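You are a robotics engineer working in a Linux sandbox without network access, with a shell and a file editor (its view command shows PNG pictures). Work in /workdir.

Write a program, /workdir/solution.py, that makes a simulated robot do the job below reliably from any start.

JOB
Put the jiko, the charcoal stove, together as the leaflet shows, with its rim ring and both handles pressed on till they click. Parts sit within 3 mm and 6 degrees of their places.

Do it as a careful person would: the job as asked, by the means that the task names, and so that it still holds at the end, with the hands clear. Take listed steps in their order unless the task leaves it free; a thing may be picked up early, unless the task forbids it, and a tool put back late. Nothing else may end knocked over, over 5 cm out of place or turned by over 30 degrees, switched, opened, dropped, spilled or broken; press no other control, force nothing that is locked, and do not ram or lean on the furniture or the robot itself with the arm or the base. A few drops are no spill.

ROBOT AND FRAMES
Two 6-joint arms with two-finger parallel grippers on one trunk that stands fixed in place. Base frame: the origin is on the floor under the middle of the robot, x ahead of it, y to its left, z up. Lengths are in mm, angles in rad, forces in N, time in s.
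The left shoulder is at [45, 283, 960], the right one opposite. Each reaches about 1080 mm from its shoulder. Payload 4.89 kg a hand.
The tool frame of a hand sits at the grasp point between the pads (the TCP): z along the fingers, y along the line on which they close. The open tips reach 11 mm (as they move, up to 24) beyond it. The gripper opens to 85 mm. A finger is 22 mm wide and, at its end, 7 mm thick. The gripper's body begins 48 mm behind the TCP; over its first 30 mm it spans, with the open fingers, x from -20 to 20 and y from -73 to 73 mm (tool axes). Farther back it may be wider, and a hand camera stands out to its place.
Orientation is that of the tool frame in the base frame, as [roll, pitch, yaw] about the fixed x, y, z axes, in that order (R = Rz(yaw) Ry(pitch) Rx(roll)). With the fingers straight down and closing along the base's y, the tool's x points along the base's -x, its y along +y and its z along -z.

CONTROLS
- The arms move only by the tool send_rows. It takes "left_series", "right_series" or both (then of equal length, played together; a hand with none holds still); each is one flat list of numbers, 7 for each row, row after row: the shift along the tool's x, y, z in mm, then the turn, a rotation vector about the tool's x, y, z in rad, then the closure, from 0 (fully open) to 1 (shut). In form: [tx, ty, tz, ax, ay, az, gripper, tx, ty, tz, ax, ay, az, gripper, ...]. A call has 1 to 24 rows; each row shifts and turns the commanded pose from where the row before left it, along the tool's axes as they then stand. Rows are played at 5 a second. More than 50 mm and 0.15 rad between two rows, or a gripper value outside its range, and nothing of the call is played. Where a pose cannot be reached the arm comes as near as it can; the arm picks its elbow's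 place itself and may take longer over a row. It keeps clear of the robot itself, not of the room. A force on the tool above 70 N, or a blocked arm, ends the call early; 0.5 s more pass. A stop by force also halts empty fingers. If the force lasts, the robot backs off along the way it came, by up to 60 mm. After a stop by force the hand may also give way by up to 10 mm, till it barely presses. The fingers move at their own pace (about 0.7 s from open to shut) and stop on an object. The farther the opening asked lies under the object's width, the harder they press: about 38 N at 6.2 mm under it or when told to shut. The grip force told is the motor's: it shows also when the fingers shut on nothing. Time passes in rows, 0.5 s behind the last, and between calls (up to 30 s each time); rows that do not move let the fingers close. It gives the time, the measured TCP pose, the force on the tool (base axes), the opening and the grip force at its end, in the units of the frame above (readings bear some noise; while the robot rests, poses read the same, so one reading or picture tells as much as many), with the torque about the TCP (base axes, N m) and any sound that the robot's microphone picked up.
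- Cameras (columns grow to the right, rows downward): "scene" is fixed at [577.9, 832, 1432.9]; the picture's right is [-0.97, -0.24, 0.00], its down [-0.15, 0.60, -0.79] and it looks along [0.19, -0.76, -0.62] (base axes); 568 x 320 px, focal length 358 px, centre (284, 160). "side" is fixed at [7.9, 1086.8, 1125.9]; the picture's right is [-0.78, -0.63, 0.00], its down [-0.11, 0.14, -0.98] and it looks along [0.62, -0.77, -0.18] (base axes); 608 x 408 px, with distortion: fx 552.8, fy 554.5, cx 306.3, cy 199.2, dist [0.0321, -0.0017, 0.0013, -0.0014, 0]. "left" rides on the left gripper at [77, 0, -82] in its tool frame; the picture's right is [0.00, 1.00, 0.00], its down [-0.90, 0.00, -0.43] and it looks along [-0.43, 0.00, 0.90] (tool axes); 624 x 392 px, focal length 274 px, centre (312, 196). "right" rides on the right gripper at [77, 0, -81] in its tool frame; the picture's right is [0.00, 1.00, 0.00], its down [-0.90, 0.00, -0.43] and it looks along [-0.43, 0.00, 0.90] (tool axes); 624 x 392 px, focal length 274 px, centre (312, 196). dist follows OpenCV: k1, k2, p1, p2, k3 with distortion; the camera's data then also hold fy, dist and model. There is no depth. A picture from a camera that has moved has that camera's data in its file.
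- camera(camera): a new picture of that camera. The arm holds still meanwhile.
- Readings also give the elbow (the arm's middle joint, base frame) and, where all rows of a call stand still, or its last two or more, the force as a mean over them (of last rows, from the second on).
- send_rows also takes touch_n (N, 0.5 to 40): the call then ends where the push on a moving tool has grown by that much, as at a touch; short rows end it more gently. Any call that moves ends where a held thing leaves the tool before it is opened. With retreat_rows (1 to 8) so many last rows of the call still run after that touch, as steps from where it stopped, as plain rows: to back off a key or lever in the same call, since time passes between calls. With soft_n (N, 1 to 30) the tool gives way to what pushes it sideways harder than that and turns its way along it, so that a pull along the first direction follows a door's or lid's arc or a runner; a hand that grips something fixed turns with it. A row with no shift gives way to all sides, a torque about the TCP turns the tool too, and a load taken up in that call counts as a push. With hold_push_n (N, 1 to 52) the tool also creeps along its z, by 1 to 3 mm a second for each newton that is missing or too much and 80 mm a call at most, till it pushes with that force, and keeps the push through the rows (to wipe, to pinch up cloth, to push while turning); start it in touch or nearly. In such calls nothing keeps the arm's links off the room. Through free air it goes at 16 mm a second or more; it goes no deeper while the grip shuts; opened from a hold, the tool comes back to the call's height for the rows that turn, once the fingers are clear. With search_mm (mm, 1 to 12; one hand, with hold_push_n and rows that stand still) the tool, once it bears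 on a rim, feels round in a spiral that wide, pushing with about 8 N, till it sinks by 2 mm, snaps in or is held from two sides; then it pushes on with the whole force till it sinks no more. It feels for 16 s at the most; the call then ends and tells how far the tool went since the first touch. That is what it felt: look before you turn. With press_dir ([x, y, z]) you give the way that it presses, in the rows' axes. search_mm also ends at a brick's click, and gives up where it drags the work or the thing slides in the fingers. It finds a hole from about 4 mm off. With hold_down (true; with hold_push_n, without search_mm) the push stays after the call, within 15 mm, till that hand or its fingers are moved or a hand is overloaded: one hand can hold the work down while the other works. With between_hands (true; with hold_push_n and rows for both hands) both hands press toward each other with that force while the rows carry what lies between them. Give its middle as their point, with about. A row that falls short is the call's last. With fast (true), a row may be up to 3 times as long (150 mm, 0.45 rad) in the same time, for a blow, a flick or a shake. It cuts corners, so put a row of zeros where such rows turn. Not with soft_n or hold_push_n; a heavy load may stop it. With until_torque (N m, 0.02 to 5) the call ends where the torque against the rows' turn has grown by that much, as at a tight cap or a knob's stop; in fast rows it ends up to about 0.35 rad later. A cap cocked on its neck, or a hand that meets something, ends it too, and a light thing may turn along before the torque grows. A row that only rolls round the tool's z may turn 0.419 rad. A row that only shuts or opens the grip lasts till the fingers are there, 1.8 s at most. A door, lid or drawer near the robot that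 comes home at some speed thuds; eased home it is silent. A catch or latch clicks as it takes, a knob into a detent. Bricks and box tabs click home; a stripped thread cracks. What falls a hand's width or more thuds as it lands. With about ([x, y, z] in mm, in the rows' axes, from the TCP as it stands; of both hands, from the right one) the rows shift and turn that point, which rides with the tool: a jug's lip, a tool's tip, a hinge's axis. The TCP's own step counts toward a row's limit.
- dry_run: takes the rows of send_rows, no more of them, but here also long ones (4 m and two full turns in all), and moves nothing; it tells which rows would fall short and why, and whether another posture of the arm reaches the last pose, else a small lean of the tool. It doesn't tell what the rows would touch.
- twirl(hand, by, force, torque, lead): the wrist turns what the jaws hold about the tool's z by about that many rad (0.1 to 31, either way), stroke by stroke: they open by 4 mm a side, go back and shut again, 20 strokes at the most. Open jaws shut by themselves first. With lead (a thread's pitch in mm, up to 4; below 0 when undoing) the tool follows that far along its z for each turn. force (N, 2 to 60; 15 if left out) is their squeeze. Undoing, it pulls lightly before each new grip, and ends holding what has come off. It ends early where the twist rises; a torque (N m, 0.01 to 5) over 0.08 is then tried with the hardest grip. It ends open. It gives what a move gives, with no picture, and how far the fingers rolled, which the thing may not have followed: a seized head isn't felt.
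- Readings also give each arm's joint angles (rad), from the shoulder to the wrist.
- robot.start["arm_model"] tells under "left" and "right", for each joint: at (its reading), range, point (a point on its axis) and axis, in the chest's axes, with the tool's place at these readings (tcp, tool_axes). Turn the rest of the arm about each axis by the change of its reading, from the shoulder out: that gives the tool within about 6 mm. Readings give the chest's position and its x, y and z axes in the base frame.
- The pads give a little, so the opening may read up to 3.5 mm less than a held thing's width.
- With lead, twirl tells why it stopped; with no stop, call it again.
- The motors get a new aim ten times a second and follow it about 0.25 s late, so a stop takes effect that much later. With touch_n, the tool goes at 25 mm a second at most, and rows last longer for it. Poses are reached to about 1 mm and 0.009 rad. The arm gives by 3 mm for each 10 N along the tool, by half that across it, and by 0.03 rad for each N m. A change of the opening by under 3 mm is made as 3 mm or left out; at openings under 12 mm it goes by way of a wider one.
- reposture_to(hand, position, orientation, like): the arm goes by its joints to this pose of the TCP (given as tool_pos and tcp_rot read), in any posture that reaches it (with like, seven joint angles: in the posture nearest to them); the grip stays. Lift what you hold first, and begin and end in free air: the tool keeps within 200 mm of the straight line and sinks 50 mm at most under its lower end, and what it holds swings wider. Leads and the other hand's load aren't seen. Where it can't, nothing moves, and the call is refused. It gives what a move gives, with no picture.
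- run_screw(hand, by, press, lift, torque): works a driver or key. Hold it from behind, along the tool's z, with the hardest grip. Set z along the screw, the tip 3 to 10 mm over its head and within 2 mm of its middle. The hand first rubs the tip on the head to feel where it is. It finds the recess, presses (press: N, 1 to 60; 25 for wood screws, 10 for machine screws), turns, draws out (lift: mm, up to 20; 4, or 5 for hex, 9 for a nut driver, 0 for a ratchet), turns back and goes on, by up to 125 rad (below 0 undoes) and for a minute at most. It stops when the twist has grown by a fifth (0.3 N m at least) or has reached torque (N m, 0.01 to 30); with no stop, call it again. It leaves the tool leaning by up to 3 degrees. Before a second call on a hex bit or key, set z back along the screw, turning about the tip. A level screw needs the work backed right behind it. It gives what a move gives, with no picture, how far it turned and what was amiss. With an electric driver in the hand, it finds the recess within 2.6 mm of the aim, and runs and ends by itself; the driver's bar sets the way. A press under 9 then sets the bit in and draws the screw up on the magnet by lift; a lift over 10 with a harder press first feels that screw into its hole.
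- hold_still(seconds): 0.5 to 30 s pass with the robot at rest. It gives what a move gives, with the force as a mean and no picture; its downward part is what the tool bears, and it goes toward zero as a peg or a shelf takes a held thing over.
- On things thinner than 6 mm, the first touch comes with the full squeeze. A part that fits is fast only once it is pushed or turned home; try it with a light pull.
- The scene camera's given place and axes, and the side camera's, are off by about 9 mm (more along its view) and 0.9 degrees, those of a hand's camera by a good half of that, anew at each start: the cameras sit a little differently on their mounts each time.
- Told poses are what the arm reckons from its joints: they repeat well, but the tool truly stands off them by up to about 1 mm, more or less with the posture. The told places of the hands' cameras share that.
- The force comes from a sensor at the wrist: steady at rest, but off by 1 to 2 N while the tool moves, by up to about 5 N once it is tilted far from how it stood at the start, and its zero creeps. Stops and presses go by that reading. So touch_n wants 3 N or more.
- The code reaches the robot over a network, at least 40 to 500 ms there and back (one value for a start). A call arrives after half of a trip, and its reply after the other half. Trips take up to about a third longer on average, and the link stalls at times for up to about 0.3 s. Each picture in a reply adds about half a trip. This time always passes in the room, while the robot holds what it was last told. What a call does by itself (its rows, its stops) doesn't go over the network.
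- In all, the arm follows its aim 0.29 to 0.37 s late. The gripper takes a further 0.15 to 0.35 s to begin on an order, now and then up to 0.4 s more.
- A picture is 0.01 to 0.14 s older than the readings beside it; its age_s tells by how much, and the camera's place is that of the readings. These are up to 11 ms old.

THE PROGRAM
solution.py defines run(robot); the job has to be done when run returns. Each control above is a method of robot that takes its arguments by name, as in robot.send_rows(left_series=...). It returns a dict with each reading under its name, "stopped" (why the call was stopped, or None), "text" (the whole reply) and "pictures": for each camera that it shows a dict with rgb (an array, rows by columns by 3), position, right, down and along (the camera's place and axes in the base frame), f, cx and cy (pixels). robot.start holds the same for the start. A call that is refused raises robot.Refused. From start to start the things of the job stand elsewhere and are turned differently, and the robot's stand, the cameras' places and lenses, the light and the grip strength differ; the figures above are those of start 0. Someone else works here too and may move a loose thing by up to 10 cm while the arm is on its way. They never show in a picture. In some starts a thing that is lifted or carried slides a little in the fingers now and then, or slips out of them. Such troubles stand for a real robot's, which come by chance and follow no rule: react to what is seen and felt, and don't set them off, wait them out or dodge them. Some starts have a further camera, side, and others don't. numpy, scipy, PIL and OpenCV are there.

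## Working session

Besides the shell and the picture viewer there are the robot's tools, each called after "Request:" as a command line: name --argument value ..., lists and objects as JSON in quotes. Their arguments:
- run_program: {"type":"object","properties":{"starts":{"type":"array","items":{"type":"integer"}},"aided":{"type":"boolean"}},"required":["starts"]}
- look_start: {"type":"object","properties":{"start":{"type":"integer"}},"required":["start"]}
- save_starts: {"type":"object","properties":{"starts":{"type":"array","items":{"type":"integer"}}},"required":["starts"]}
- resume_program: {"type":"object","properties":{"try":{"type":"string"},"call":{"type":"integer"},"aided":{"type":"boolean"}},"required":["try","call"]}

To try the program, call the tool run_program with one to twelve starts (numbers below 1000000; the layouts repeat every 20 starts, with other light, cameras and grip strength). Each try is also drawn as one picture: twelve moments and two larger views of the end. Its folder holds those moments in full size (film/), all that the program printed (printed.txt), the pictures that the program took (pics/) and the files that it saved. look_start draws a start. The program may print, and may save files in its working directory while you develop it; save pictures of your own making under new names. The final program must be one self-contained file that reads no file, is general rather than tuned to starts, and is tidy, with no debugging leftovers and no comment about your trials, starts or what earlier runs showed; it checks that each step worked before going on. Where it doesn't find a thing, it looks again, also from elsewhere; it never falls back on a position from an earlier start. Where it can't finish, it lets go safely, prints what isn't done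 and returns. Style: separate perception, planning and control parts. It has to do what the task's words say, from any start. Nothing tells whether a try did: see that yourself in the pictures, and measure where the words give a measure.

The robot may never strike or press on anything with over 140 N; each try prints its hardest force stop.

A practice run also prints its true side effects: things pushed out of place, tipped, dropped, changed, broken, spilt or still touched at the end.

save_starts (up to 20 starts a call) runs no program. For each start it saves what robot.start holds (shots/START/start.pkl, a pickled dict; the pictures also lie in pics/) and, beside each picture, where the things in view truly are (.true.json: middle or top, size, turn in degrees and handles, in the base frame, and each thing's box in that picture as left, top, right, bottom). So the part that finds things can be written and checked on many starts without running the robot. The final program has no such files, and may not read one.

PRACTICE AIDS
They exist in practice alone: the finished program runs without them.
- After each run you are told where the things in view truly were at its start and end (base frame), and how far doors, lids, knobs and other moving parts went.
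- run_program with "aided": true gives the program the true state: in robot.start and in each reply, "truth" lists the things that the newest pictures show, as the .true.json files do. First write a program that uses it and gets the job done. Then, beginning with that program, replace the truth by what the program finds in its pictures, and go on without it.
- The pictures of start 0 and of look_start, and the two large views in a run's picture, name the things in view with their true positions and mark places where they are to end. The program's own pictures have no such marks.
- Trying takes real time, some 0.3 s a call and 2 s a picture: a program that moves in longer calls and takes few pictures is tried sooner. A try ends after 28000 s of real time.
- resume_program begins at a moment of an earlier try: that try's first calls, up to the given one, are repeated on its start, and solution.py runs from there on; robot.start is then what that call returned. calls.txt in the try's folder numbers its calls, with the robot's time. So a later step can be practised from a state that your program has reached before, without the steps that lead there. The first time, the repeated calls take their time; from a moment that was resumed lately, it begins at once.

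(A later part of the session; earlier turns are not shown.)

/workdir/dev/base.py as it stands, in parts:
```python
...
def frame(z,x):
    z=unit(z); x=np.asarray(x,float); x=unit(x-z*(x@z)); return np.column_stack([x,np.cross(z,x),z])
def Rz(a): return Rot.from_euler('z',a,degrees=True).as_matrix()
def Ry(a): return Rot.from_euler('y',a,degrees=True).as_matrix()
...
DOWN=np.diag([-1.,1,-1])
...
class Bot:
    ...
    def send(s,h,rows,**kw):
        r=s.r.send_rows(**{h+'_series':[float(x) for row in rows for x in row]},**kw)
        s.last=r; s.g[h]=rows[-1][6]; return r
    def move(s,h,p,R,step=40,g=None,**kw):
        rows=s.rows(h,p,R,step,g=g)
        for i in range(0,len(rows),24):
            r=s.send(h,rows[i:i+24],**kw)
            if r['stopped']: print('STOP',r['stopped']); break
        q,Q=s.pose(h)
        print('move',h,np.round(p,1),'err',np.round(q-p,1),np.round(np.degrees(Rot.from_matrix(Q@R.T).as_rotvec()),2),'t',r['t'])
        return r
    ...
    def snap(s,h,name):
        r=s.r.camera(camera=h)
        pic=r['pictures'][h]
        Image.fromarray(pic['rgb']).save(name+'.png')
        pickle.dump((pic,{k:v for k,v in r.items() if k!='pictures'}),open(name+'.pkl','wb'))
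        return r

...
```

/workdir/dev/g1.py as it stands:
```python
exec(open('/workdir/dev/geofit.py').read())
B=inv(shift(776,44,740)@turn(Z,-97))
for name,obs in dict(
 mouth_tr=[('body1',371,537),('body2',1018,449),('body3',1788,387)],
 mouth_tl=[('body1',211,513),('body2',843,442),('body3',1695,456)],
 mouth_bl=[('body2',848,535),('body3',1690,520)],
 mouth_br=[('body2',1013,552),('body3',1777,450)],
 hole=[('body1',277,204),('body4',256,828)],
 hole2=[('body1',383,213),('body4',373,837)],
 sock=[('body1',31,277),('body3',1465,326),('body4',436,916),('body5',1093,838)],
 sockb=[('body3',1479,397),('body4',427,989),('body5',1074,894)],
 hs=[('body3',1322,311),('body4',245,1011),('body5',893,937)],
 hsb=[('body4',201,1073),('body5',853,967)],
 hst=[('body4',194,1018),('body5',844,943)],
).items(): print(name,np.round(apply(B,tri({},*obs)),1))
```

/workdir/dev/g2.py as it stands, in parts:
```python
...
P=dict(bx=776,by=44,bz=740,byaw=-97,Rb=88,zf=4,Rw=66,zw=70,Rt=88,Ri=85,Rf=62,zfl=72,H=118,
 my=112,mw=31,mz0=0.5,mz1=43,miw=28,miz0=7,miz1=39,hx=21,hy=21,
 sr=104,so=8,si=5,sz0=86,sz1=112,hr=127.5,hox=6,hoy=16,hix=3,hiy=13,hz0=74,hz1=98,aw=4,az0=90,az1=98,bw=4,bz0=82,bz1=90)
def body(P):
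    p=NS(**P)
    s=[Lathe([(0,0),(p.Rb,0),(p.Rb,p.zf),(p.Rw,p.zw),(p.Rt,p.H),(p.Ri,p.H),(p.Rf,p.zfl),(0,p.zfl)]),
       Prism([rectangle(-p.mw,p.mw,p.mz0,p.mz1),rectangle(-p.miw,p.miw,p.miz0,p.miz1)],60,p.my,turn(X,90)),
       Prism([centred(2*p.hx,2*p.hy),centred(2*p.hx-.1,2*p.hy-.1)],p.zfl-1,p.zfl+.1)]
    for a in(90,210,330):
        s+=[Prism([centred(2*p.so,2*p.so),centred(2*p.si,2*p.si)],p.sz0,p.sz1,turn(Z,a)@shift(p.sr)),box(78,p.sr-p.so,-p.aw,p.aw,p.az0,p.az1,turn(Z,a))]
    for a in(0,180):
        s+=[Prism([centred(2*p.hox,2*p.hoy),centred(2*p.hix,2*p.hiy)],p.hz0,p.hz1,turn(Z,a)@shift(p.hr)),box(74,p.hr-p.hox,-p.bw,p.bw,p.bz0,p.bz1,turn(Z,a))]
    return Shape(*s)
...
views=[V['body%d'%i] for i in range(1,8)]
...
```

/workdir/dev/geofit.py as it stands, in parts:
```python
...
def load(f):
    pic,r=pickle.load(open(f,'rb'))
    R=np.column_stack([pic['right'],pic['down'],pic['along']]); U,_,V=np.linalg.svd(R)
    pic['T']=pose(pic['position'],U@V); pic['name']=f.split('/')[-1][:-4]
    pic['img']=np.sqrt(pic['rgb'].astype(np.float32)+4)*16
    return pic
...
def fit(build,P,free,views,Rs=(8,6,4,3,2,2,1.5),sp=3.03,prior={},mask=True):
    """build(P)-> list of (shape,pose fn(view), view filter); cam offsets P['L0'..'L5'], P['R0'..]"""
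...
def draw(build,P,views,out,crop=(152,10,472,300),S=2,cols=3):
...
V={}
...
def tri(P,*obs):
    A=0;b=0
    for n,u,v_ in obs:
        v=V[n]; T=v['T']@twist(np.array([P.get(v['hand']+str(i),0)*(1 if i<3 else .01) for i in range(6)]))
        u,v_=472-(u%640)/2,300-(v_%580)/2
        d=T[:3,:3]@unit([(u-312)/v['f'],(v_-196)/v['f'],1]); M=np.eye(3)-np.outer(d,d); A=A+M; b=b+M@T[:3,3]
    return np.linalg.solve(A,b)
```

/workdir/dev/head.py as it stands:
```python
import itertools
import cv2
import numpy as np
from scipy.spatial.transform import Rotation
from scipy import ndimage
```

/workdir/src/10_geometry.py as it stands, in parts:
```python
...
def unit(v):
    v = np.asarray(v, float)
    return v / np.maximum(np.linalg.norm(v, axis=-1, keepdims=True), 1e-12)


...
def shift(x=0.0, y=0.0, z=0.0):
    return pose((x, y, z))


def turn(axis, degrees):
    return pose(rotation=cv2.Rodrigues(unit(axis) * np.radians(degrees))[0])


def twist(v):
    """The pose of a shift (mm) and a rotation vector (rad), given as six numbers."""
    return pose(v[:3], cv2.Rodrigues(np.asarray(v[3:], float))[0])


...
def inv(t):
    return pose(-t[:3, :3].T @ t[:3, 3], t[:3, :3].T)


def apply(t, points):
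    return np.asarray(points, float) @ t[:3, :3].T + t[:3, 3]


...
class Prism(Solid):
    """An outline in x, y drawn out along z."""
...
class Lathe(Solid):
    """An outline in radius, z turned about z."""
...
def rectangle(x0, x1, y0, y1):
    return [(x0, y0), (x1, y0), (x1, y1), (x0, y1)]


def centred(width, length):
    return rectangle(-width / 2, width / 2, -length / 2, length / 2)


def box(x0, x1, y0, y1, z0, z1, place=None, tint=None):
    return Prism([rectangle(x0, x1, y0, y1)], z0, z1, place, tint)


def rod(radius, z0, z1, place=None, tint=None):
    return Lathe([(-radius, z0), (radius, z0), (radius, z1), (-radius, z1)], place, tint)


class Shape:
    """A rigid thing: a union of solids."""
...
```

View /workdir/m.png

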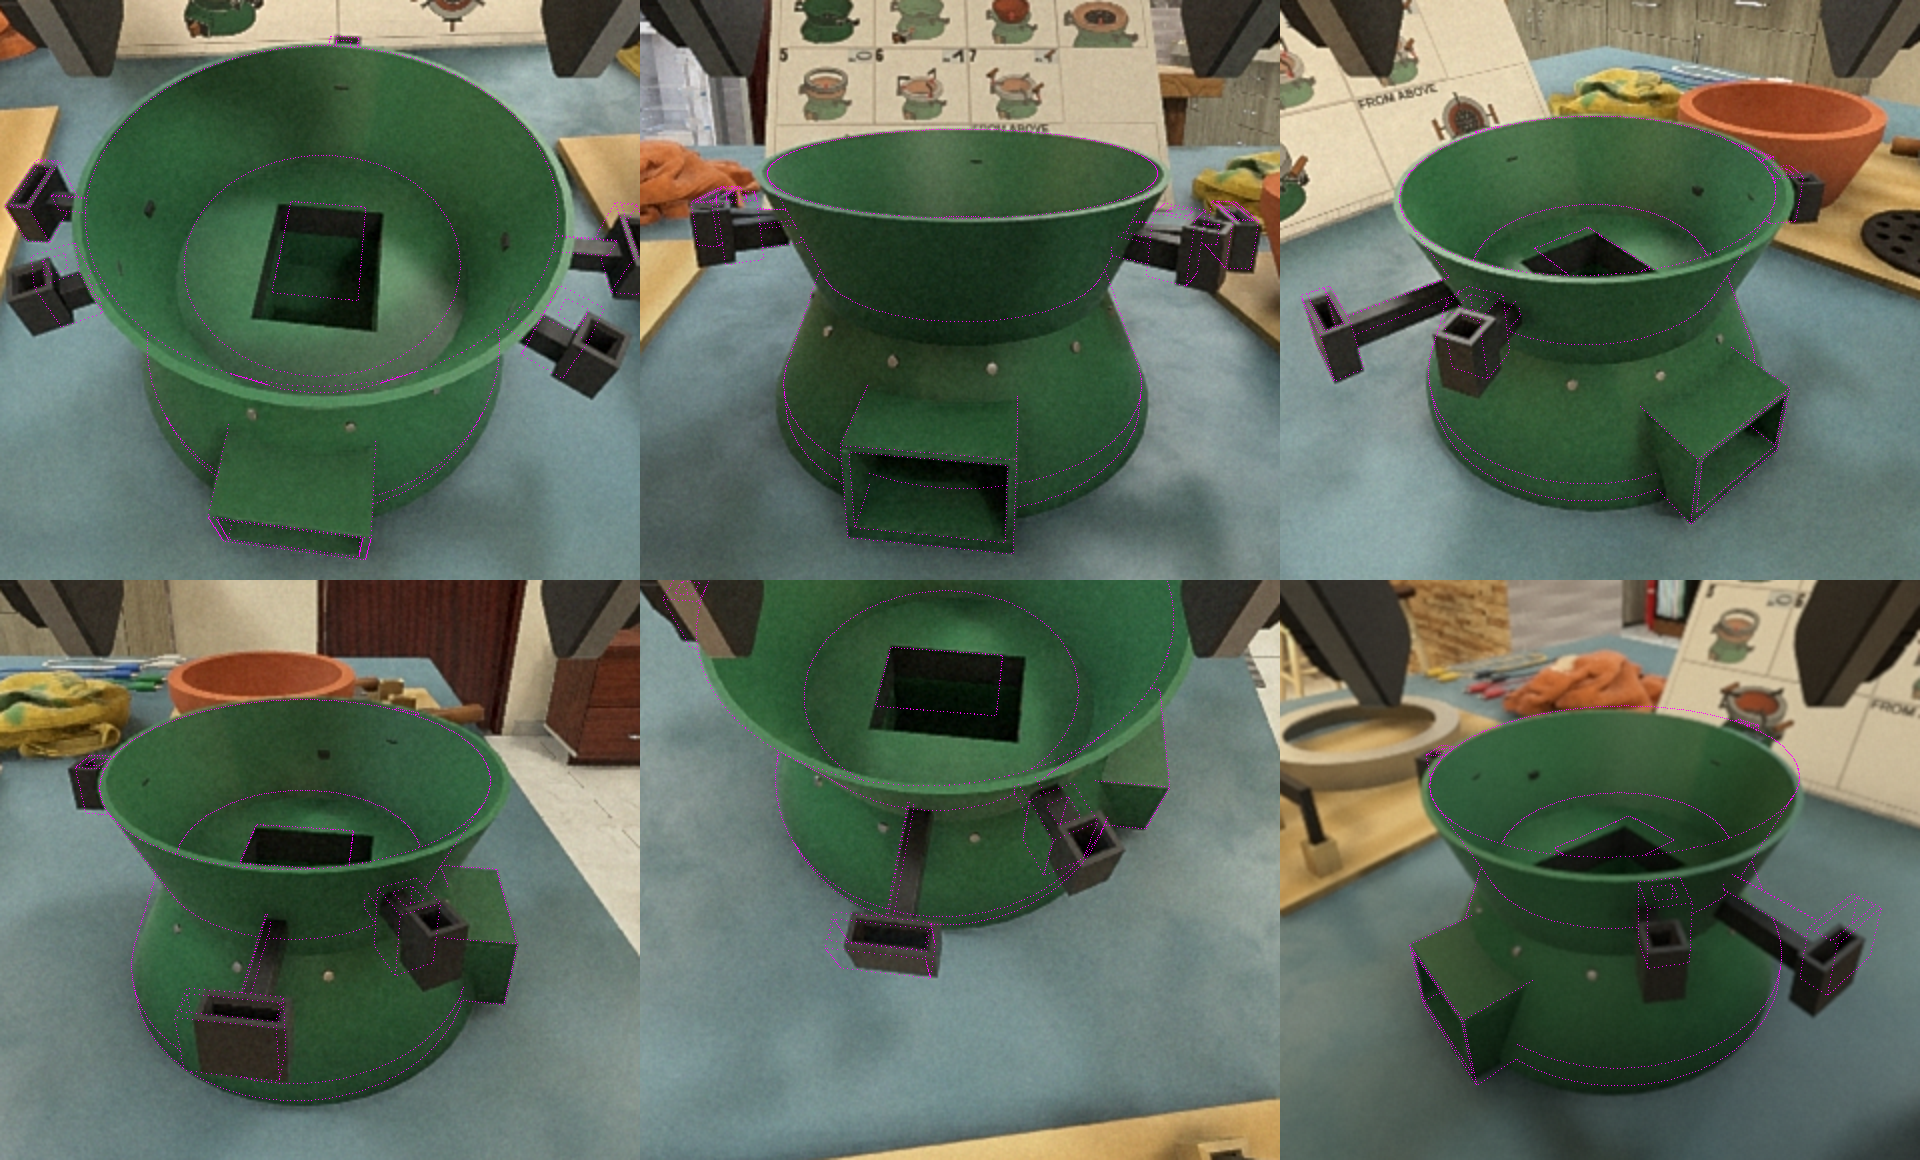

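```bash
cd /workdir && cat > dev/ba.py <<'E'
exec(open('/workdir/dev/geofit.py').read())
from scipy.optimize import least_squares
def ba(views):
    sift=cv2.SIFT_create(contrastThreshold=0.015,enable_precise_upscale=True)
    F=[]
    for v in views:
        g=cv2.cvtColor(v['rgb'],cv2.COLOR_RGB2GRAY); m=np.full(g.shape,255,np.uint8); m[245:,:240]=0; m[245:,384:]=0; m[370:]=0
        k,d=sift.detectAndCompute(g,m); F.append((np.array([[(p.pt[0]+.5-v['cx'])/v['f'],(p.pt[1]+.5-v['cy'])/v['f'],1] for p in k]),d))
    M=[]
    def res(x,M):
        D={'L':twist(x[:6]*[1,1,1,.01,.01,.01]),'R':twist(x[6:]*[1,1,1,.01,.01,.01])}; out=[]
        for i,j,a,b in M:
            T=inv(views[j]['T']@D[views[j]['hand']])@views[i]['T']@D[views[i]['hand']]
            E=np.cross(np.eye(3),unit(T[:3,3]))@T[:3,:3]; l=a@E.T; m=b@E
            out.append(274*(l*b).sum(1)/np.sqrt((l[:,:2]**2).sum(1)+(m[:,:2]**2).sum(1)))
        return out
    for i,j in itertools.combinations(range(len(views)),2):
        ms=[m for m,n in cv2.BFMatcher().knnMatch(F[i][1],F[j][1],k=2) if m.distance<.7*n.distance]
        if len(ms)<8: continue
        a=F[i][0][[m.queryIdx for m in ms]]; b=F[j][0][[m.trainIdx for m in ms]]
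        k=np.abs(res(np.zeros(12),[(i,j,a,b)])[0])<12
        if k.sum()>=8: M.append((i,j,a[k],b[k]))
    x=np.zeros(12)
    for s in(4,1.5,.5):
        r=least_squares(lambda x:np.r_[np.concatenate(res(x,M)),x/30],x,loss='cauchy',f_scale=s); x=r.x
    e=np.concatenate(res(x,M)); print(len(M),len(e),np.median(np.abs(e)),np.round(x,2),np.round(np.sqrt(np.diag(np.linalg.pinv(r.jac.T@r.jac)))*.4,2))
    return {h+str(i):x[i+6*k] for k,h in enumerate('LR') for i in range(6)}
if __name__=='__main__':
    C=ba(list(V.values())); pickle.dump(C,open('/workdir/dev/C.pkl','wb'))
E
time python3 dev/ba.py; sed -i "s/tri({},/tri(pickle.load(open('dev\/C.pkl','rb')),/" dev/g1.py; python3 dev/g1.py
```

```text
14 179 0.2603976706741019 [ 4.41 -3.9   9.82  0.72 -0.71  0.17  1.14  2.45 -2.66  0.22 -0.31 -0.18] [1.2  1.33 2.15 0.27 0.27 0.13 0.65 1.48 0.31 0.14 0.23 0.16]
mouth_tr [  27.8 -111.5   41.7]
mouth_tl [ -30.5 -110.4   39.4]
mouth_bl [ -30.7 -110.9    0.4]
mouth_br [ 2.800e+01 -1.117e+02  1.000e-01]
hole [-22.3   9.7  84.3]
hole2 [ 14.4 -25.8  84.7]
sock [-96.7 -62.2 106.3]
sockb [-98.2 -62.8  74.2]
hs [-130.    -7.6   94.8]
hsb [-134.7    6.3   72.2]
hst [-133.5    6.1   94.1]
real	0m2.577s
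user	0m3.185s
sys	0m0.402s
```

```bash
cd /workdir && cat > dev/g3.py <<'E'
exec(open('/workdir/dev/g2.py').read().split("if __name__")[0])
P.update(pickle.load(open('dev/C.pkl','rb')))
P.update(bx=769,by=44.8,my=104.5,mw=29.5,mz1=41,miw=27,miz0=4,miz1=38.5,sr=110,so=8,si=5,sz0=82,sz1=107,hr=128,hox=5.5,hoy=14,hix=2.5,hiy=11,hz0=72,hz1=95,Rb=92,zf=3,Rw=68,zw=62,Rt=90,Ri=87,Rf=65,zfl=62,hx=25,hy=25,az0=86,az1=94,bz0=79,bz1=87)
pr={c:(2 if int(c[1])<3 else .4) for c in cams}
fit(build,P,cams+['bx','by','byaw','Rb','Rt','Ri','H'],views,Rs=(6,4,3),prior=pr)
fit(build,P,cams+[k for k in P if k not in cams+['bz']],views,Rs=(5,4,3,3,2,2),prior=pr)
draw(build,P,views[:6],'/workdir/m.png')
pickle.dump(P,open('/workdir/dev/P.pkl','wb'))
E
python3 dev/g3.py
```

```text
rms 0.352176198734294 inl 0.6265187533016376 7897
L0=2.05(0.20), L1=-2.86(0.08), L2=7.88(0.06), L3=0.51(0.03), L4=0.22(0.08), L5=-0.30(0.05), R0=2.14(0.32), R1=4.18(0.15), R2=-1.43(0.11), R3=-0.40(0.05), R4=-0.18(0.11), R5=-0.39(0.07), bx=768.99(0.03), by=45.77(0.03), byaw=-96.72(0.05), Rb=94.60(0.04), Rt=89.62(0.03), Ri=89.63(0.03), H=118.00(0.04)
rms 0.20666573664307222 inl 0.8229033085406514 8206
L0=2.03(0.19), L1=-2.96(0.09), L2=7.34(0.13), L3=0.61(0.03), L4=0.21(0.08), L5=-0.31(0.05), R0=2.18(0.30), R1=4.18(0.18), R2=-2.76(0.19), R3=-0.30(0.06), R4=-0.12(0.10), R5=-0.54(0.07), bx=768.99(0.03), by=45.74(0.03), byaw=-96.60(0.05), Rb=95.00(0.08), zf=-0.19(0.12), Rw=70.38(0.12), zw=59.93(0.16), Rt=89.89(0.06), Ri=89.90(0.06), Rf=67.12(0.09), zfl=59.38(0.11), H=117.69(0.07), my=105.08(0.08), mw=29.92(0.06), mz0=-0.14(0.16), mz1=40.06(0.13), miw=27.09(0.10), miz0=4.56(0.19), miz1=37.42(0.16), hx=26.61(0.06), hy=27.21(0.15), sr=111.12(0.07), so=7.30(0.03), si=5.19(0.07), sz0=84.83(0.13), sz1=107.62(0.09), hr=128.24(0.08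), hox=5.40(0.04), hoy=13.32(0.07), hix=3.29(0.07), hiy=11.47(0.14), hz0=71.84(0.18), hz1=94.68(0.10), aw=4.04(0.09), az0=88.27(0.15), az1=88.28(0.15), bw=3.90(0.06), bz0=76.37(0.18), bz1=87.35(0.11)
```

View /workdir/m.png

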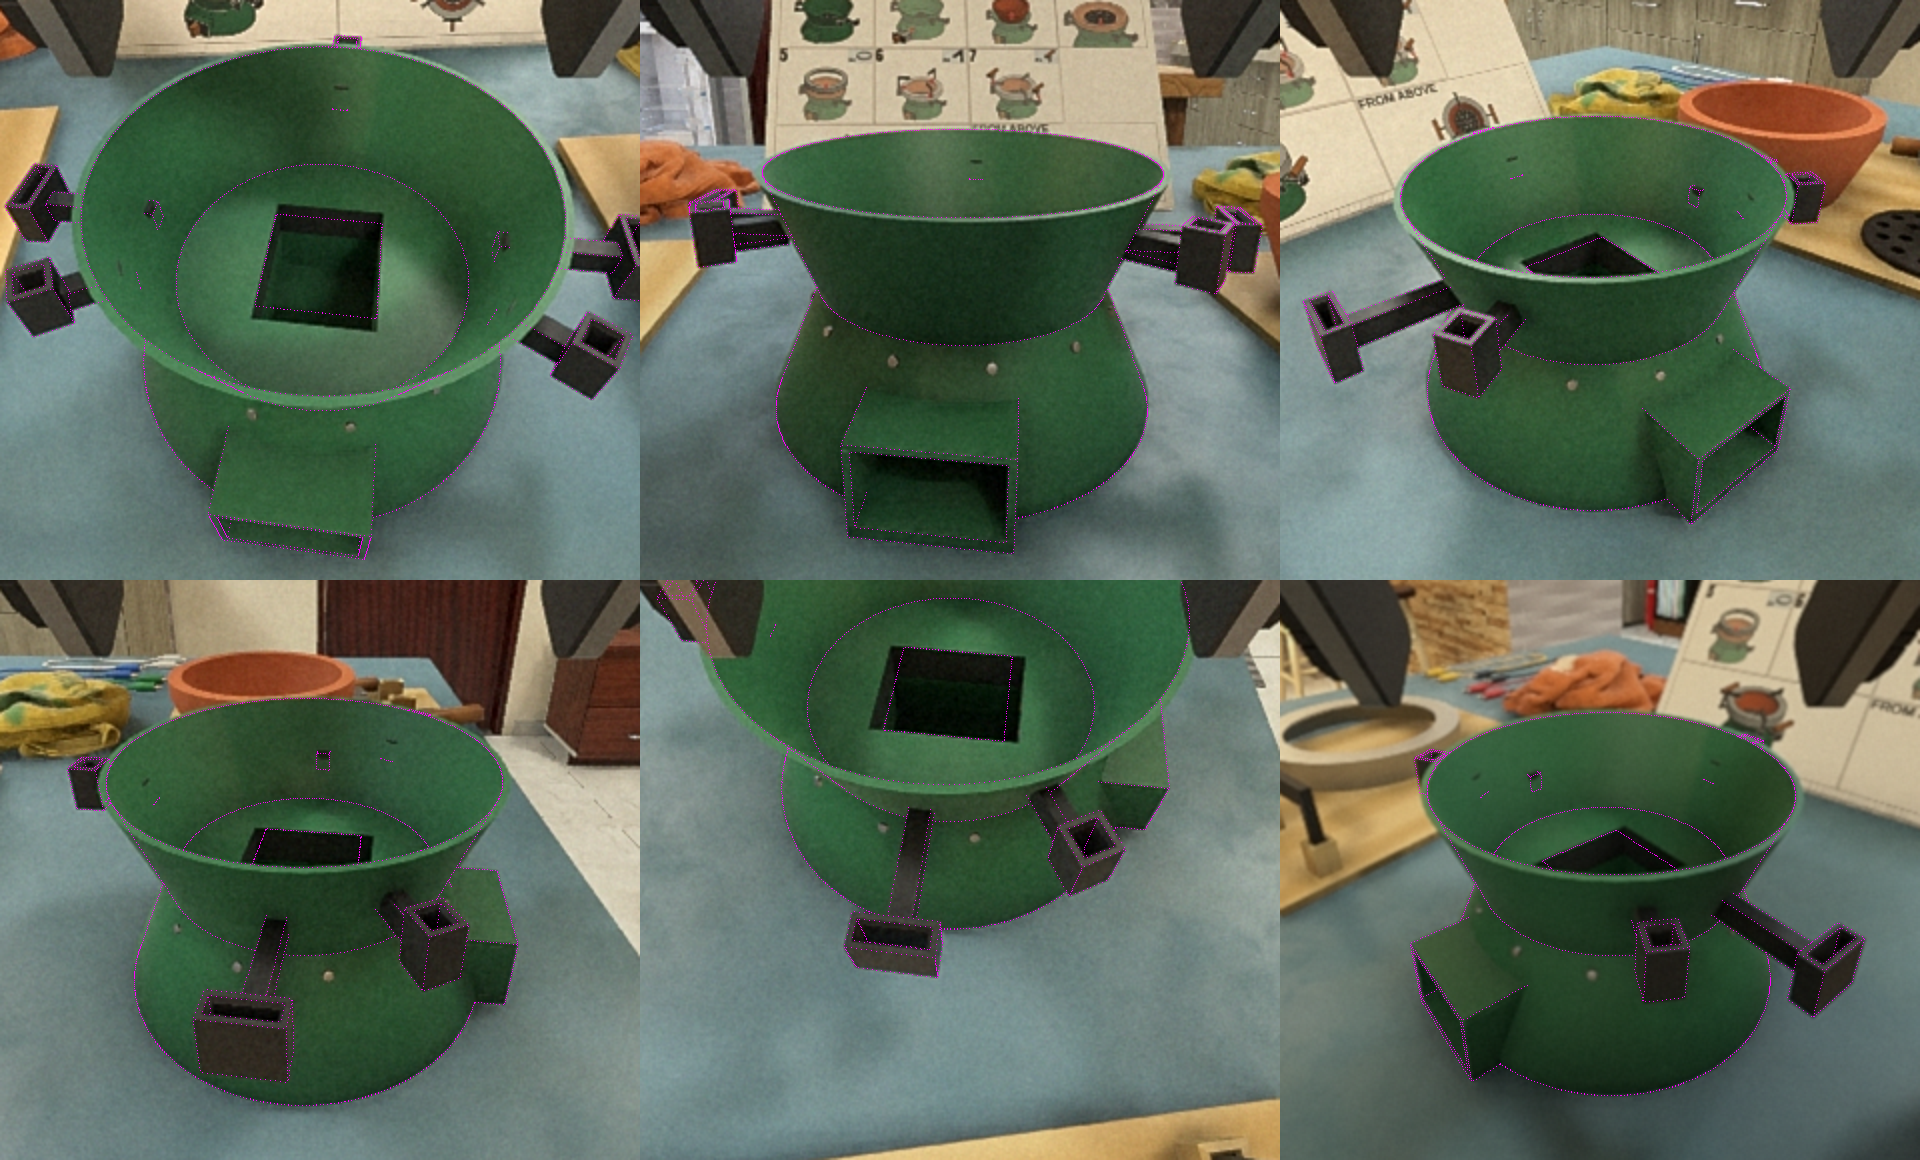

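```bash
cd /workdir && cat > dev/g4.py <<'E'
exec(open('/workdir/dev/g2.py').read().split("if __name__")[0].replace("Prism([centred(2*p.hx,2*p.hy),centred(2*p.hx-.1,2*p.hy-.1)],p.zfl-1,p.zfl+.1)","box(-p.hx,p.hx,-p.hy0,p.hy,p.zfl-.1,p.zfl+.05)").replace("box(78,","box(85,").replace("box(74,","box(81,"))
P.update(pickle.load(open('dev/P.pkl','rb')))
P.update(Rt=93,Ri=90,hy=35,hy0=35,zf=0.01,az0=88,az1=98,mz0=0)
pr={c:(2 if int(c[1])<3 else .4) for c in cams}
fit(build,P,cams+[k for k in P if k not in cams+['bz','zf','mz0']],views,Rs=(3,3,2,2,1.5),prior=pr)
pickle.dump(P,open('/workdir/dev/P2.pkl','wb'))
C={c:P[c] for c in cams}
def T(W,d):
    for name,obs in d.items(): print(name,np.round(apply(inv(W),tri(C,*obs)),1))
T(shift(661,344,749)@turn(Z,-83),dict(tip=[('rest0',1503,256),('rest1',235,772)],back=[('rest0',1705,253),('rest1',415,767)],standtop=[('rest0',1703,291),('rest1',429,880)]))
T(shift(850,-442,766)@turn(Z,-160),dict(pl=[('pan0',137,836),('pan1',919,742),('pan2',1435,875)],pr=[('pan0',193,1032),('pan1',804,820),('pan2',1569,980)],
  el=[('pan0',493,742),('pan1',1184,942),('pan2',1665,763)],er=[('pan0',550,866),('pan1',1117,1058),('pan2',1750,803)],k=[('pan0',80,942),('pan2',1415,985)],k2=[('pan0',88,978),('pan2',1432,1005)],w=[('pan0',153,858),('pan1',909,767)]))
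T(shift(629,-308,756)@turn(Z,110)@turn(Y,81),dict(a=[('h0',1035,238),('h1',1677,267)],b=[('h0',1059,296),('h1',1699,305)],c=[('h0',972,251),('h1',1616,264)],d=[('h0',1002,327),('h1',1642,314)]))
T(shift(629,-308,756)@turn(Z,110)@turn(Y,-81),dict(a=[('h0',1035,238),('h1',1677,267)],b=[('h0',1059,296),('h1',1699,305)],c=[('h0',972,251),('h1',1616,264)],d=[('h0',1002,327),('h1',1642,314)]))
T(shift(771,-278,749)@turn(Z,-85),dict(a=[('h0',965,115),('h1',1602,170)],b=[('h0',1016,204),('h1',1648,204)],c=[('h0',972,208),('h1',1607,205)],d=[('h0',1231,176),('h1',1834,200)]))
E
python3 dev/g4.py
```

```text
rms 0.1802703690865765 inl 0.8483094329693461 7921
L0=2.07(0.21), L1=-2.85(0.10), L2=7.46(0.13), L3=0.66(0.03), L4=0.21(0.08), L5=-0.29(0.05), R0=2.50(0.33), R1=4.80(0.20), R2=-2.68(0.20), R3=-0.12(0.07), R4=-0.21(0.11), R5=-0.62(0.08), bx=769.01(0.03), by=45.75(0.03), byaw=-96.62(0.05), Rb=95.00(0.08), Rw=69.41(0.15), zw=59.14(0.18), Rt=93.10(0.06), Ri=89.83(0.06), Rf=67.04(0.09), zfl=59.49(0.10), H=117.65(0.07), my=105.08(0.08), mw=29.93(0.07), mz1=40.09(0.13), miw=27.10(0.11), miz0=4.61(0.19), miz1=37.47(0.15), hx=26.56(0.06), hy=33.90(0.10), sr=111.06(0.07), so=7.30(0.03), si=5.18(0.07), sz0=84.84(0.14), sz1=107.69(0.09), hr=128.17(0.08), hox=5.40(0.05), hoy=13.32(0.07), hix=3.24(0.07), hiy=11.47(0.15), hz0=71.84(0.18), hz1=94.68(0.10), aw=3.85(0.10), az0=88.11(0.18), az1=99.30(0.13), bw=3.91(0.07), bz0=76.30(0.20), bz1=87.41(0.11), hy0=33.41(0.10)
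tip [-31.2   3.6  62.5]
back [27.5 -2.7 64.2]
standtop [33.4 -8.4 24.7]
pl [-31.7 -53.   22.8]
pr [ 32.2 -53.3  21.9]
el [-25.7  80.3   3.1]
er [23.9 81.2  1.2]
k [ -6.1 -81.2  15.8]
k2 [  5.  -81.7  17.2]
w [-25.  -53.3  11.8]
a [ -1.6 -10.5 -30.1]
b [ -0.9   9.  -29.6]
c [ -3.3 -12.9  -8.1]
d [-2.6 11.8 -8. ]
a [ -7.8 -10.5  29.2]
b [-8.3  9.  28.4]
c [  0.7 -12.9   8.7]
d [ 0.  11.8  8.4]
a [ 22.3 -89.6  23.3]
b [  34.8 -119.3   25.7]
c [  21.5 -119.5   26. ]
d [ 101.5 -115.1   21.8]
```

```bash
cd /workdir && cat > dev/g5.py <<'E'
exec(open('/workdir/dev/geofit.py').read())
from types import SimpleNamespace as NS
P0=pickle.load(open('dev/P2.pkl','rb')); cams=[h+str(i) for h in 'LR' for i in range(6)]; C={c:P0[c] for c in cams}
def Wp(P,W): return W@twist(np.array([P.get('w%d'%i,0)*(1 if i<3 else .01) for i in range(6)]))
def go(mk,D,W,names,wf,out,fix=()):
    P=dict(C,**D); b=lambda P:[(mk(NS(**P)),Wp(P,W),None)]; vs=[V[n] for n in names]
    fit(b,P,['w%d'%i for i in wf],vs,Rs=(6,4,3),sp=2.03)
    fit(b,P,['w%d'%i for i in wf]+[k for k in D if k not in fix],vs,Rs=(4,3,2,2,1.5),sp=2.03,prior={k:1.5 for k in D})
    draw(b,P,vs,out)
go(lambda p:Shape(Lathe([(p.ri,p.H),(p.ro,p.H),(p.ro,0),(p.ro-3,0),(p.ro-3,p.zb),(p.ri,p.zb)])),dict(ri=73.5,ro=97.5,H=28,zb=25),shift(789,420,749),['ring0','ring1','rest0'],[0,1],'/workdir/t1.png')
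go(lambda p:Shape(Lathe([(p.ri,p.H),(p.ro,p.H),(p.rb,0),(p.rh,0),(p.rh,p.zl),(p.rl,p.zl)])),dict(ri=74,ro=87.5,H=75,rb=62,rh=40,zl=10,rl=54),shift(817,-228,749),['liner1','grate1','body3'],[0,1],'/workdir/t2.png')
go(lambda p:Shape(Lathe([(0,0),(p.r,0),(p.r,p.h),(p.k,p.h),(p.k,p.H),(0,p.H)])),dict(r=53,h=8,k=7,H=30),shift(665,-211,749),['grate0','grate1','h1'],[0,1],'/workdir/t3.png')
go(lambda p:Shape(Prism([[(-p.a,p.z0),(p.a,p.z0),(p.a,p.H),(-p.L,p.H),(-p.L,p.zb),(-p.a,p.zb)]],-p.t,p.t,turn(X,90)),Prism([centred(2*p.so,2*p.so),centred(2*p.si,2*p.si)],0,p.sh)),dict(a=4,z0=0,H=64,L=56,zb=50,t=4,so=8,si=5,sh=24),shift(661,344,749)@turn(Z,-83)@shift(26),['rest0','rest1'],[0,1,4,5],'/workdir/t4.png',fix=['z0'])
go(lambda p:Shape(rod(p.r,-p.L,p.L,turn(X,90)),box(-p.nx,p.nx,-p.ny,p.ny,-p.nz,-9),box(-p.tx,p.tx,-p.ty,p.ty,-p.tz,-p.nz)),dict(r=10,L=40,nx=3.5,ny=12.5,nz=30,tx=2,ty=10,tz=52),shift(629,-308,756)@turn(Z,110)@turn(Y,81)@shift(0,0,21),['h0','h1','grate0'],range(6),'/workdir/t5.png',fix=['tz'])
go(lambda p:Shape(Prism([rectangle(-p.w,p.w,0,p.L),rectangle(-p.wi,p.wi,0.01,p.Li)],p.z0,p.z1),box(-p.wi,p.wi,0,p.Li,p.z0,p.zf),box(-p.pw,p.pw,-p.pt,0,0,p.ph),box(-p.kw,p.kw,-p.kl,-p.pt,p.k0,p.k1)),
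  dict(w=25,wi=23,L=135,Li=133,z0=0,z1=27,zf=2,pw=33,pt=3,ph=38,kw=7,kl=32,k0=7,k1=31),shift(850,-442,766)@turn(Z,-160)@turn(X,-5)@shift(0,-51.5,-19),['pan0','pan1','pan2'],range(6),'/workdir/t6.png')
M=Image.new('RGB',(1920,1740))
for k in(0,1):
  for i in range(3): M.paste(Image.open(f't{k*3+i+1}.png'),(0,580*i))
  M.save(f'm{k+1}.png')
E
python3 dev/g5.py
```

```text
rms 0.25184470862469815 inl 0.8470478847047884 2167
w0=-0.21(0.02), w1=0.96(0.02)
rms 0.15656445071784222 inl 0.8717228464419475 2171
w0=-0.13(0.04), w1=0.99(0.03), ri=73.62(0.04), ro=97.61(0.03), H=27.98(0.06), zb=25.06(0.10)
rms 0.42644698828091565 inl 0.5666851134477033 1914
w0=0.30(0.05), w1=0.14(0.05)
rms 0.1804748925926505 inl 0.8535634743875279 1939
w0=0.95(0.08), w1=-0.28(0.05), ri=75.27(0.06), ro=87.69(0.06), H=74.47(0.05), rb=63.95(0.13), rh=39.88(0.11), zl=11.60(0.23), rl=55.68(0.21)
rms 0.5424787149938797 inl 0.32602739726027397 790
w0=1.67(0.05), w1=0.53(0.05)
rms 0.2109394450389597 inl 0.7619047619047619 782
w0=0.92(0.06), w1=0.18(0.04), r=52.38(0.05), h=5.49(0.09), k=7.07(0.09), H=29.45(0.15)
rms 0.3876226522713492 inl 0.6988505747126437 437
w0=-0.98(0.08), w1=-0.48(0.08), w4=-0.83(0.19), w5=-0.30(0.27)
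rms 0.16723130077316326 inl 0.8706697459584296 441
w0=-0.39(0.10), w1=-0.58(0.10), w4=-2.83(0.28), w5=-0.74(0.31), a=3.85(0.09), H=64.91(0.12), L=55.30(0.17), zb=50.59(0.15), t=3.72(0.06), so=8.47(0.08), si=5.20(0.19), sh=24.28(0.18)
rms 0.42566594386789347 inl 0.6 596
w0=0.97(0.11), w1=-0.49(0.06), w2=0.19(0.05), w3=0.01(0.15), w4=-1.01(0.35), w5=3.42(0.29)
rms 0.20778528373350452 inl 0.7398945518453427 585
w0=0.80(0.13), w1=-0.23(0.07), w2=0.30(0.07), w3=-0.91(0.21), w4=0.53(0.48), w5=1.06(0.39), r=10.04(0.05), L=38.67(0.12), nx=3.85(0.13), ny=13.09(0.08), nz=29.44(0.18), tx=1.71(0.17), ty=10.28(0.07)
rms 0.4029982332706047 inl 0.47384155455904337 2158
w0=-0.95(0.06), w1=-1.20(0.05), w2=0.01(0.09), w3=0.56(0.11), w4=8.64(0.19), w5=0.89(0.06)
rms 0.18229637311946106 inl 0.6808266360505166 2142
w0=-0.48(0.08), w1=-1.35(0.08), w2=-0.14(0.46), w3=0.75(0.15), w4=4.37(0.30), w5=0.80(0.07), w=25.76(0.08), wi=23.57(0.05), L=135.91(0.11), Li=131.91(0.12), z0=1.33(0.58), z1=26.14(0.47), zf=2.92(0.51), pw=32.86(0.12), pt=2.18(0.10), ph=37.05(0.47), kw=6.32(0.13), kl=29.86(0.16), k0=7.47(0.68), k1=28.79(0.54)
```

View /workdir/m2.png

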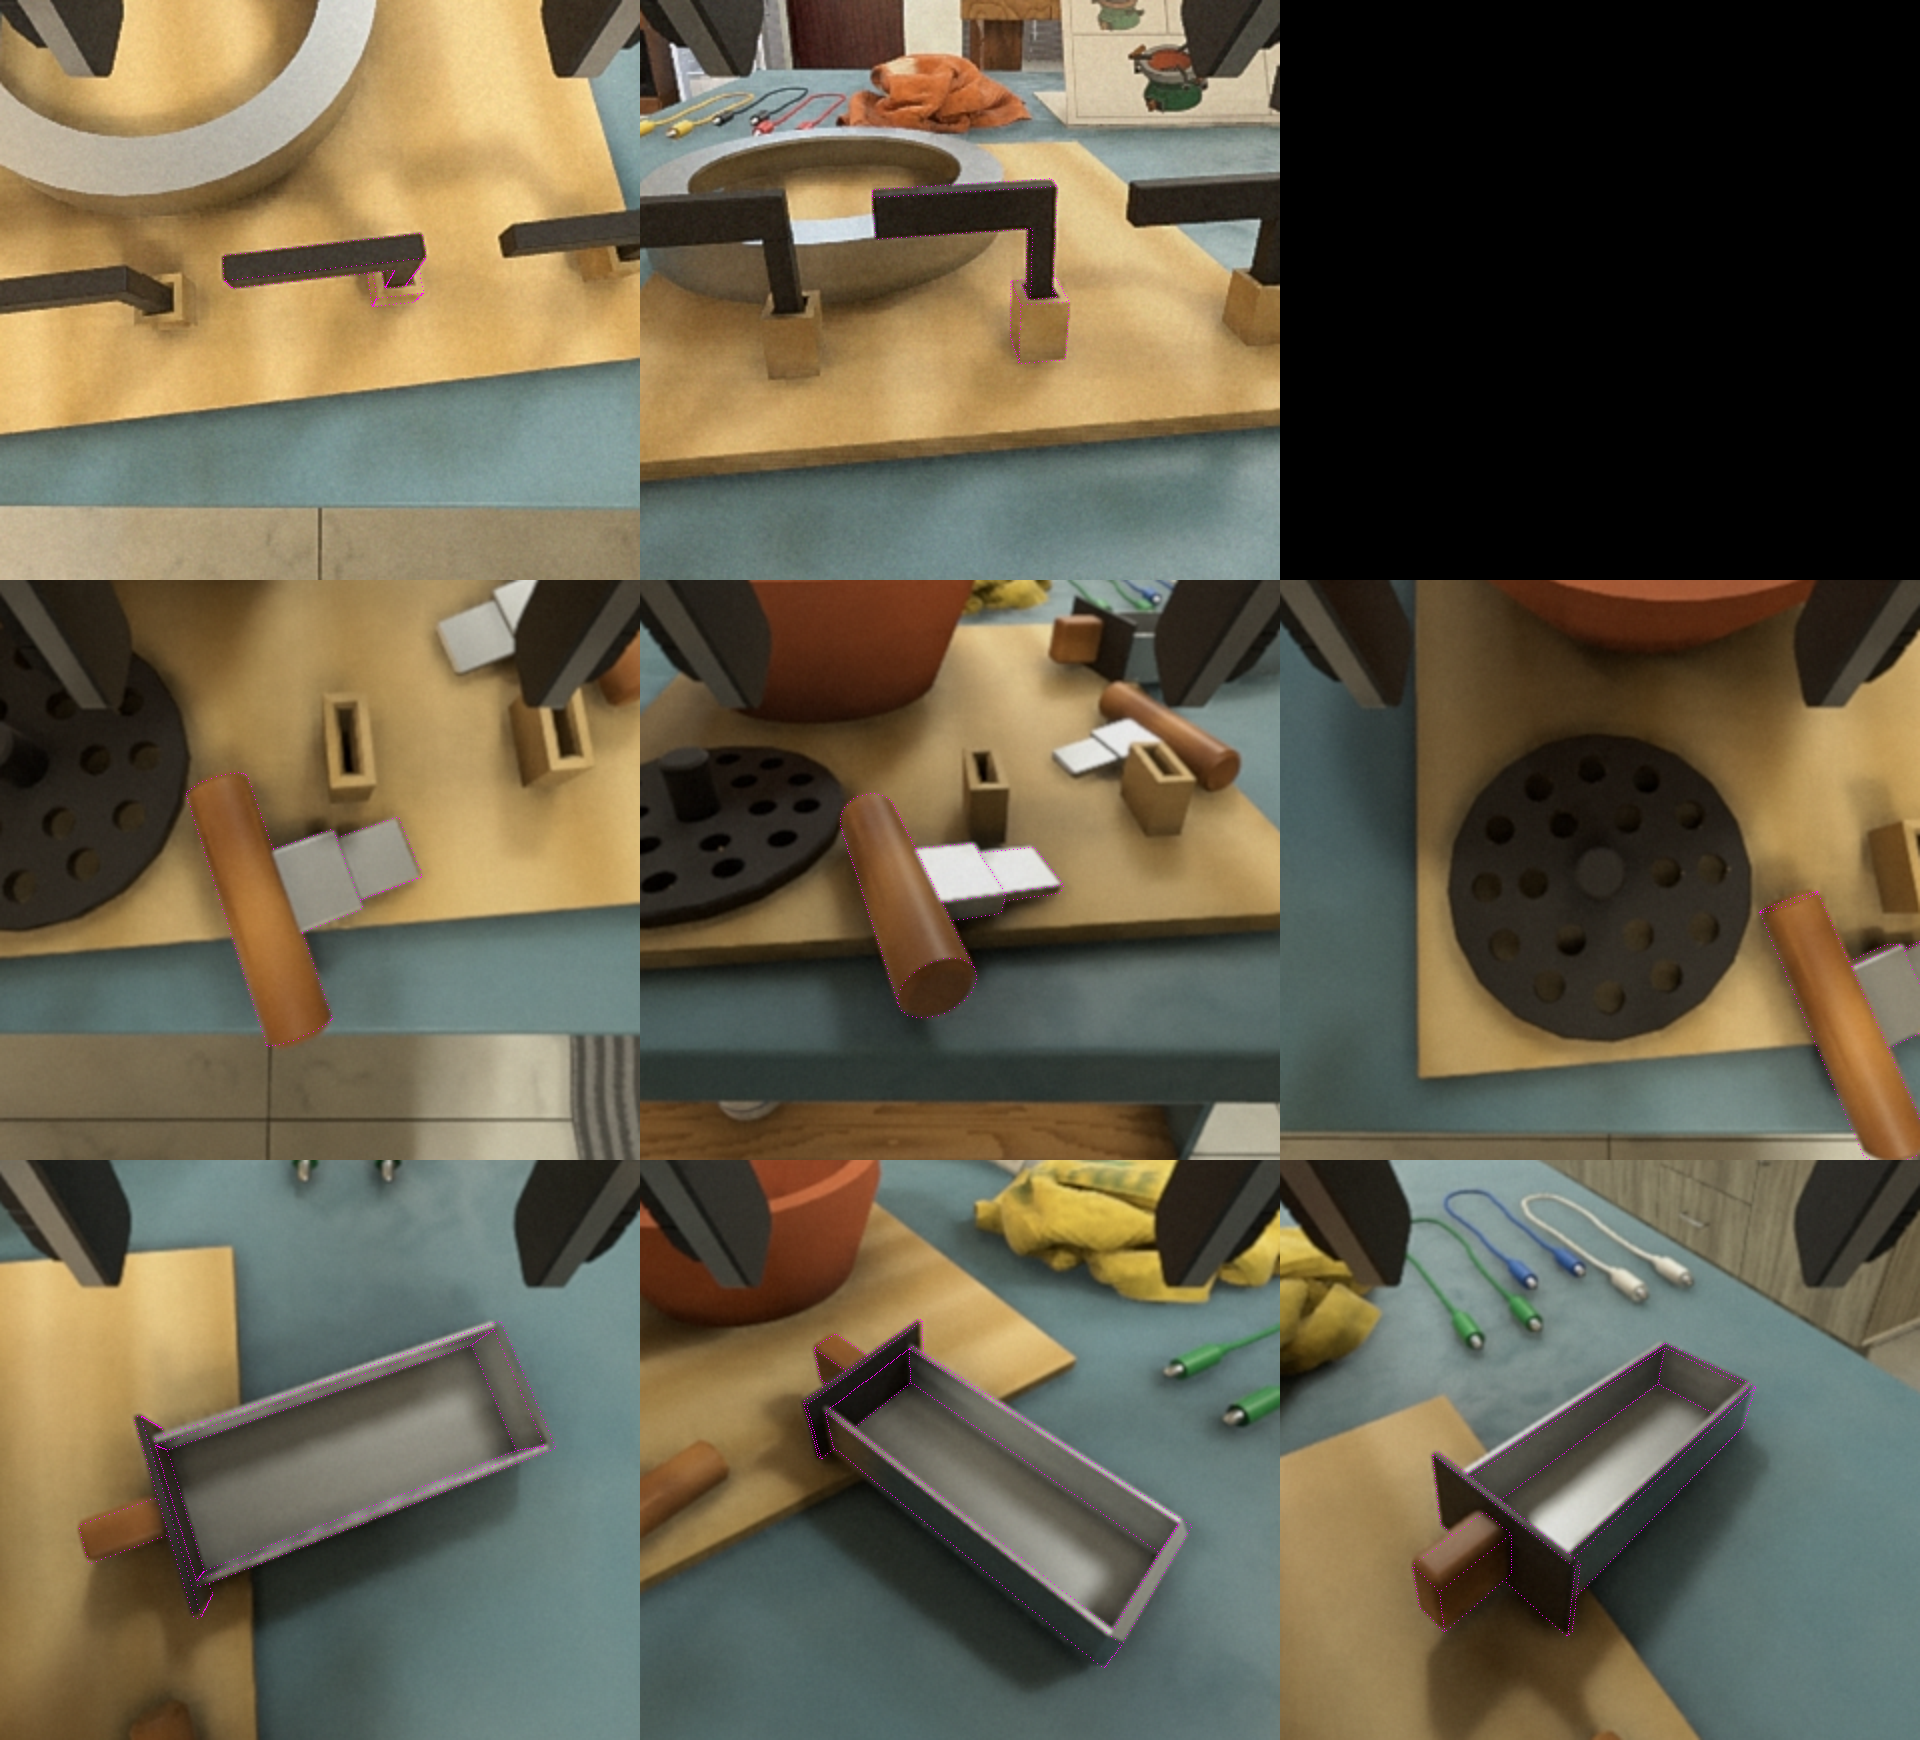

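```bash
cd /workdir && cat > dev/e3.py <<'E'
def brief(r,h):
    print('   ',h,r[h+'_tool_pos'],'F',r[h+'_force'],'T',r[h+'_wrist_torque'],'w',r[h+'_width'],r[h+'_gripper_force'],r['stopped'],[ (k,r[k]) for k in r if 'left' not in k and 'right' not in k and k not in('text','truth','pictures','t','stopped','chest position','chest axes')])
def run(robot):
    b=Bot(robot)
    def grip(h,g,n=3): r=b.send(h,[[0]*6+[g]]*n); brief(r,h); return r
    b.move('right',[560,-400,1100],DOWN)
    b.move('left',[680,200,950],Ry(-25)@DOWN)
    for g in(0,.2,.4,.6,.8,.9,1):
        grip('left',g); b.snap('left','fl%d'%(g*100))
    c=np.array([769,45.7,0]); R=Rz(-6.6)@DOWN
    grip('left',.6)
    b.move('left',c+[0,0,950],R)
    brief(b.move('left',c+[0,0,805],R,step=15,touch_n=8),'left')
    for g in(.55,.5,.45,.4): grip('left',g)
    b.snap('scene','inhole'); b.snap('left','inholeL')
    brief(b.move('left',c+[-40,50,805],R,step=10),'left')
    brief(b.move('left',c+[-40,50,805],Rz(50)@R,step=10),'left')
    r=b.snap('scene','inhole2'); print([t for t in r['truth'] if t['name']=='jiko body'])
    grip('left',.7)
    b.move('left',c+[-40,50,1000],Rz(50)@R)
    b.move('left',[600,400,1000],DOWN)
    # liner
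    c=np.array([817,-228,824.]); 
    for g in(0,.4,.8,1):
        grip('right',g); b.snap('right','fr%d'%(g*100))
    grip('right',.55)
    out=np.array([0,-1.,0]); z=unit(-out*np.sin(np.radians(17.5))+[0,0,-np.cos(np.radians(17.5))])
    R=frame(z,[-1,0,0]); p=c+out*81.4+z*18
    b.move('right',p-z*80,R); brief(b.move('right',p,R,step=15,touch_n=8),'right')
    grip('right',1,5)
    b.move('right',p+[0,0,40],R,step=10); brief(grip('right',1),'right')
    r=b.snap('scene','liner'); print([t for t in r['truth'] if t['name']=='clay liner']); b.snap('right','linerR')
    r=b.move('right',p+[0,0,-3],R,step=10,touch_n=5); brief(r,'right'); print(r['text'])
    grip('right',.55)
    b.move('right',p-z*120,R)
    # hands near each other
    b.move('right',[650,-60,1000],frame([.5,.866,0],[0,0,1])@Rz(90),g=.76)
    b.move('left',[650,-40,1100],Rz(-30)@DOWN,g=.6)
    for z in(1060,1030,1010,1000):
        r=b.move('left',[675,-74,z],Rz(-30)@DOWN); brief(r,'left'); print(r['text'][-400:])
    b.snap('scene','near'); b.snap('left','nearL'); b.snap('side','nearS')
E
cat dev/base.py dev/e3.py > solution.py
```

```text
(no output)
```

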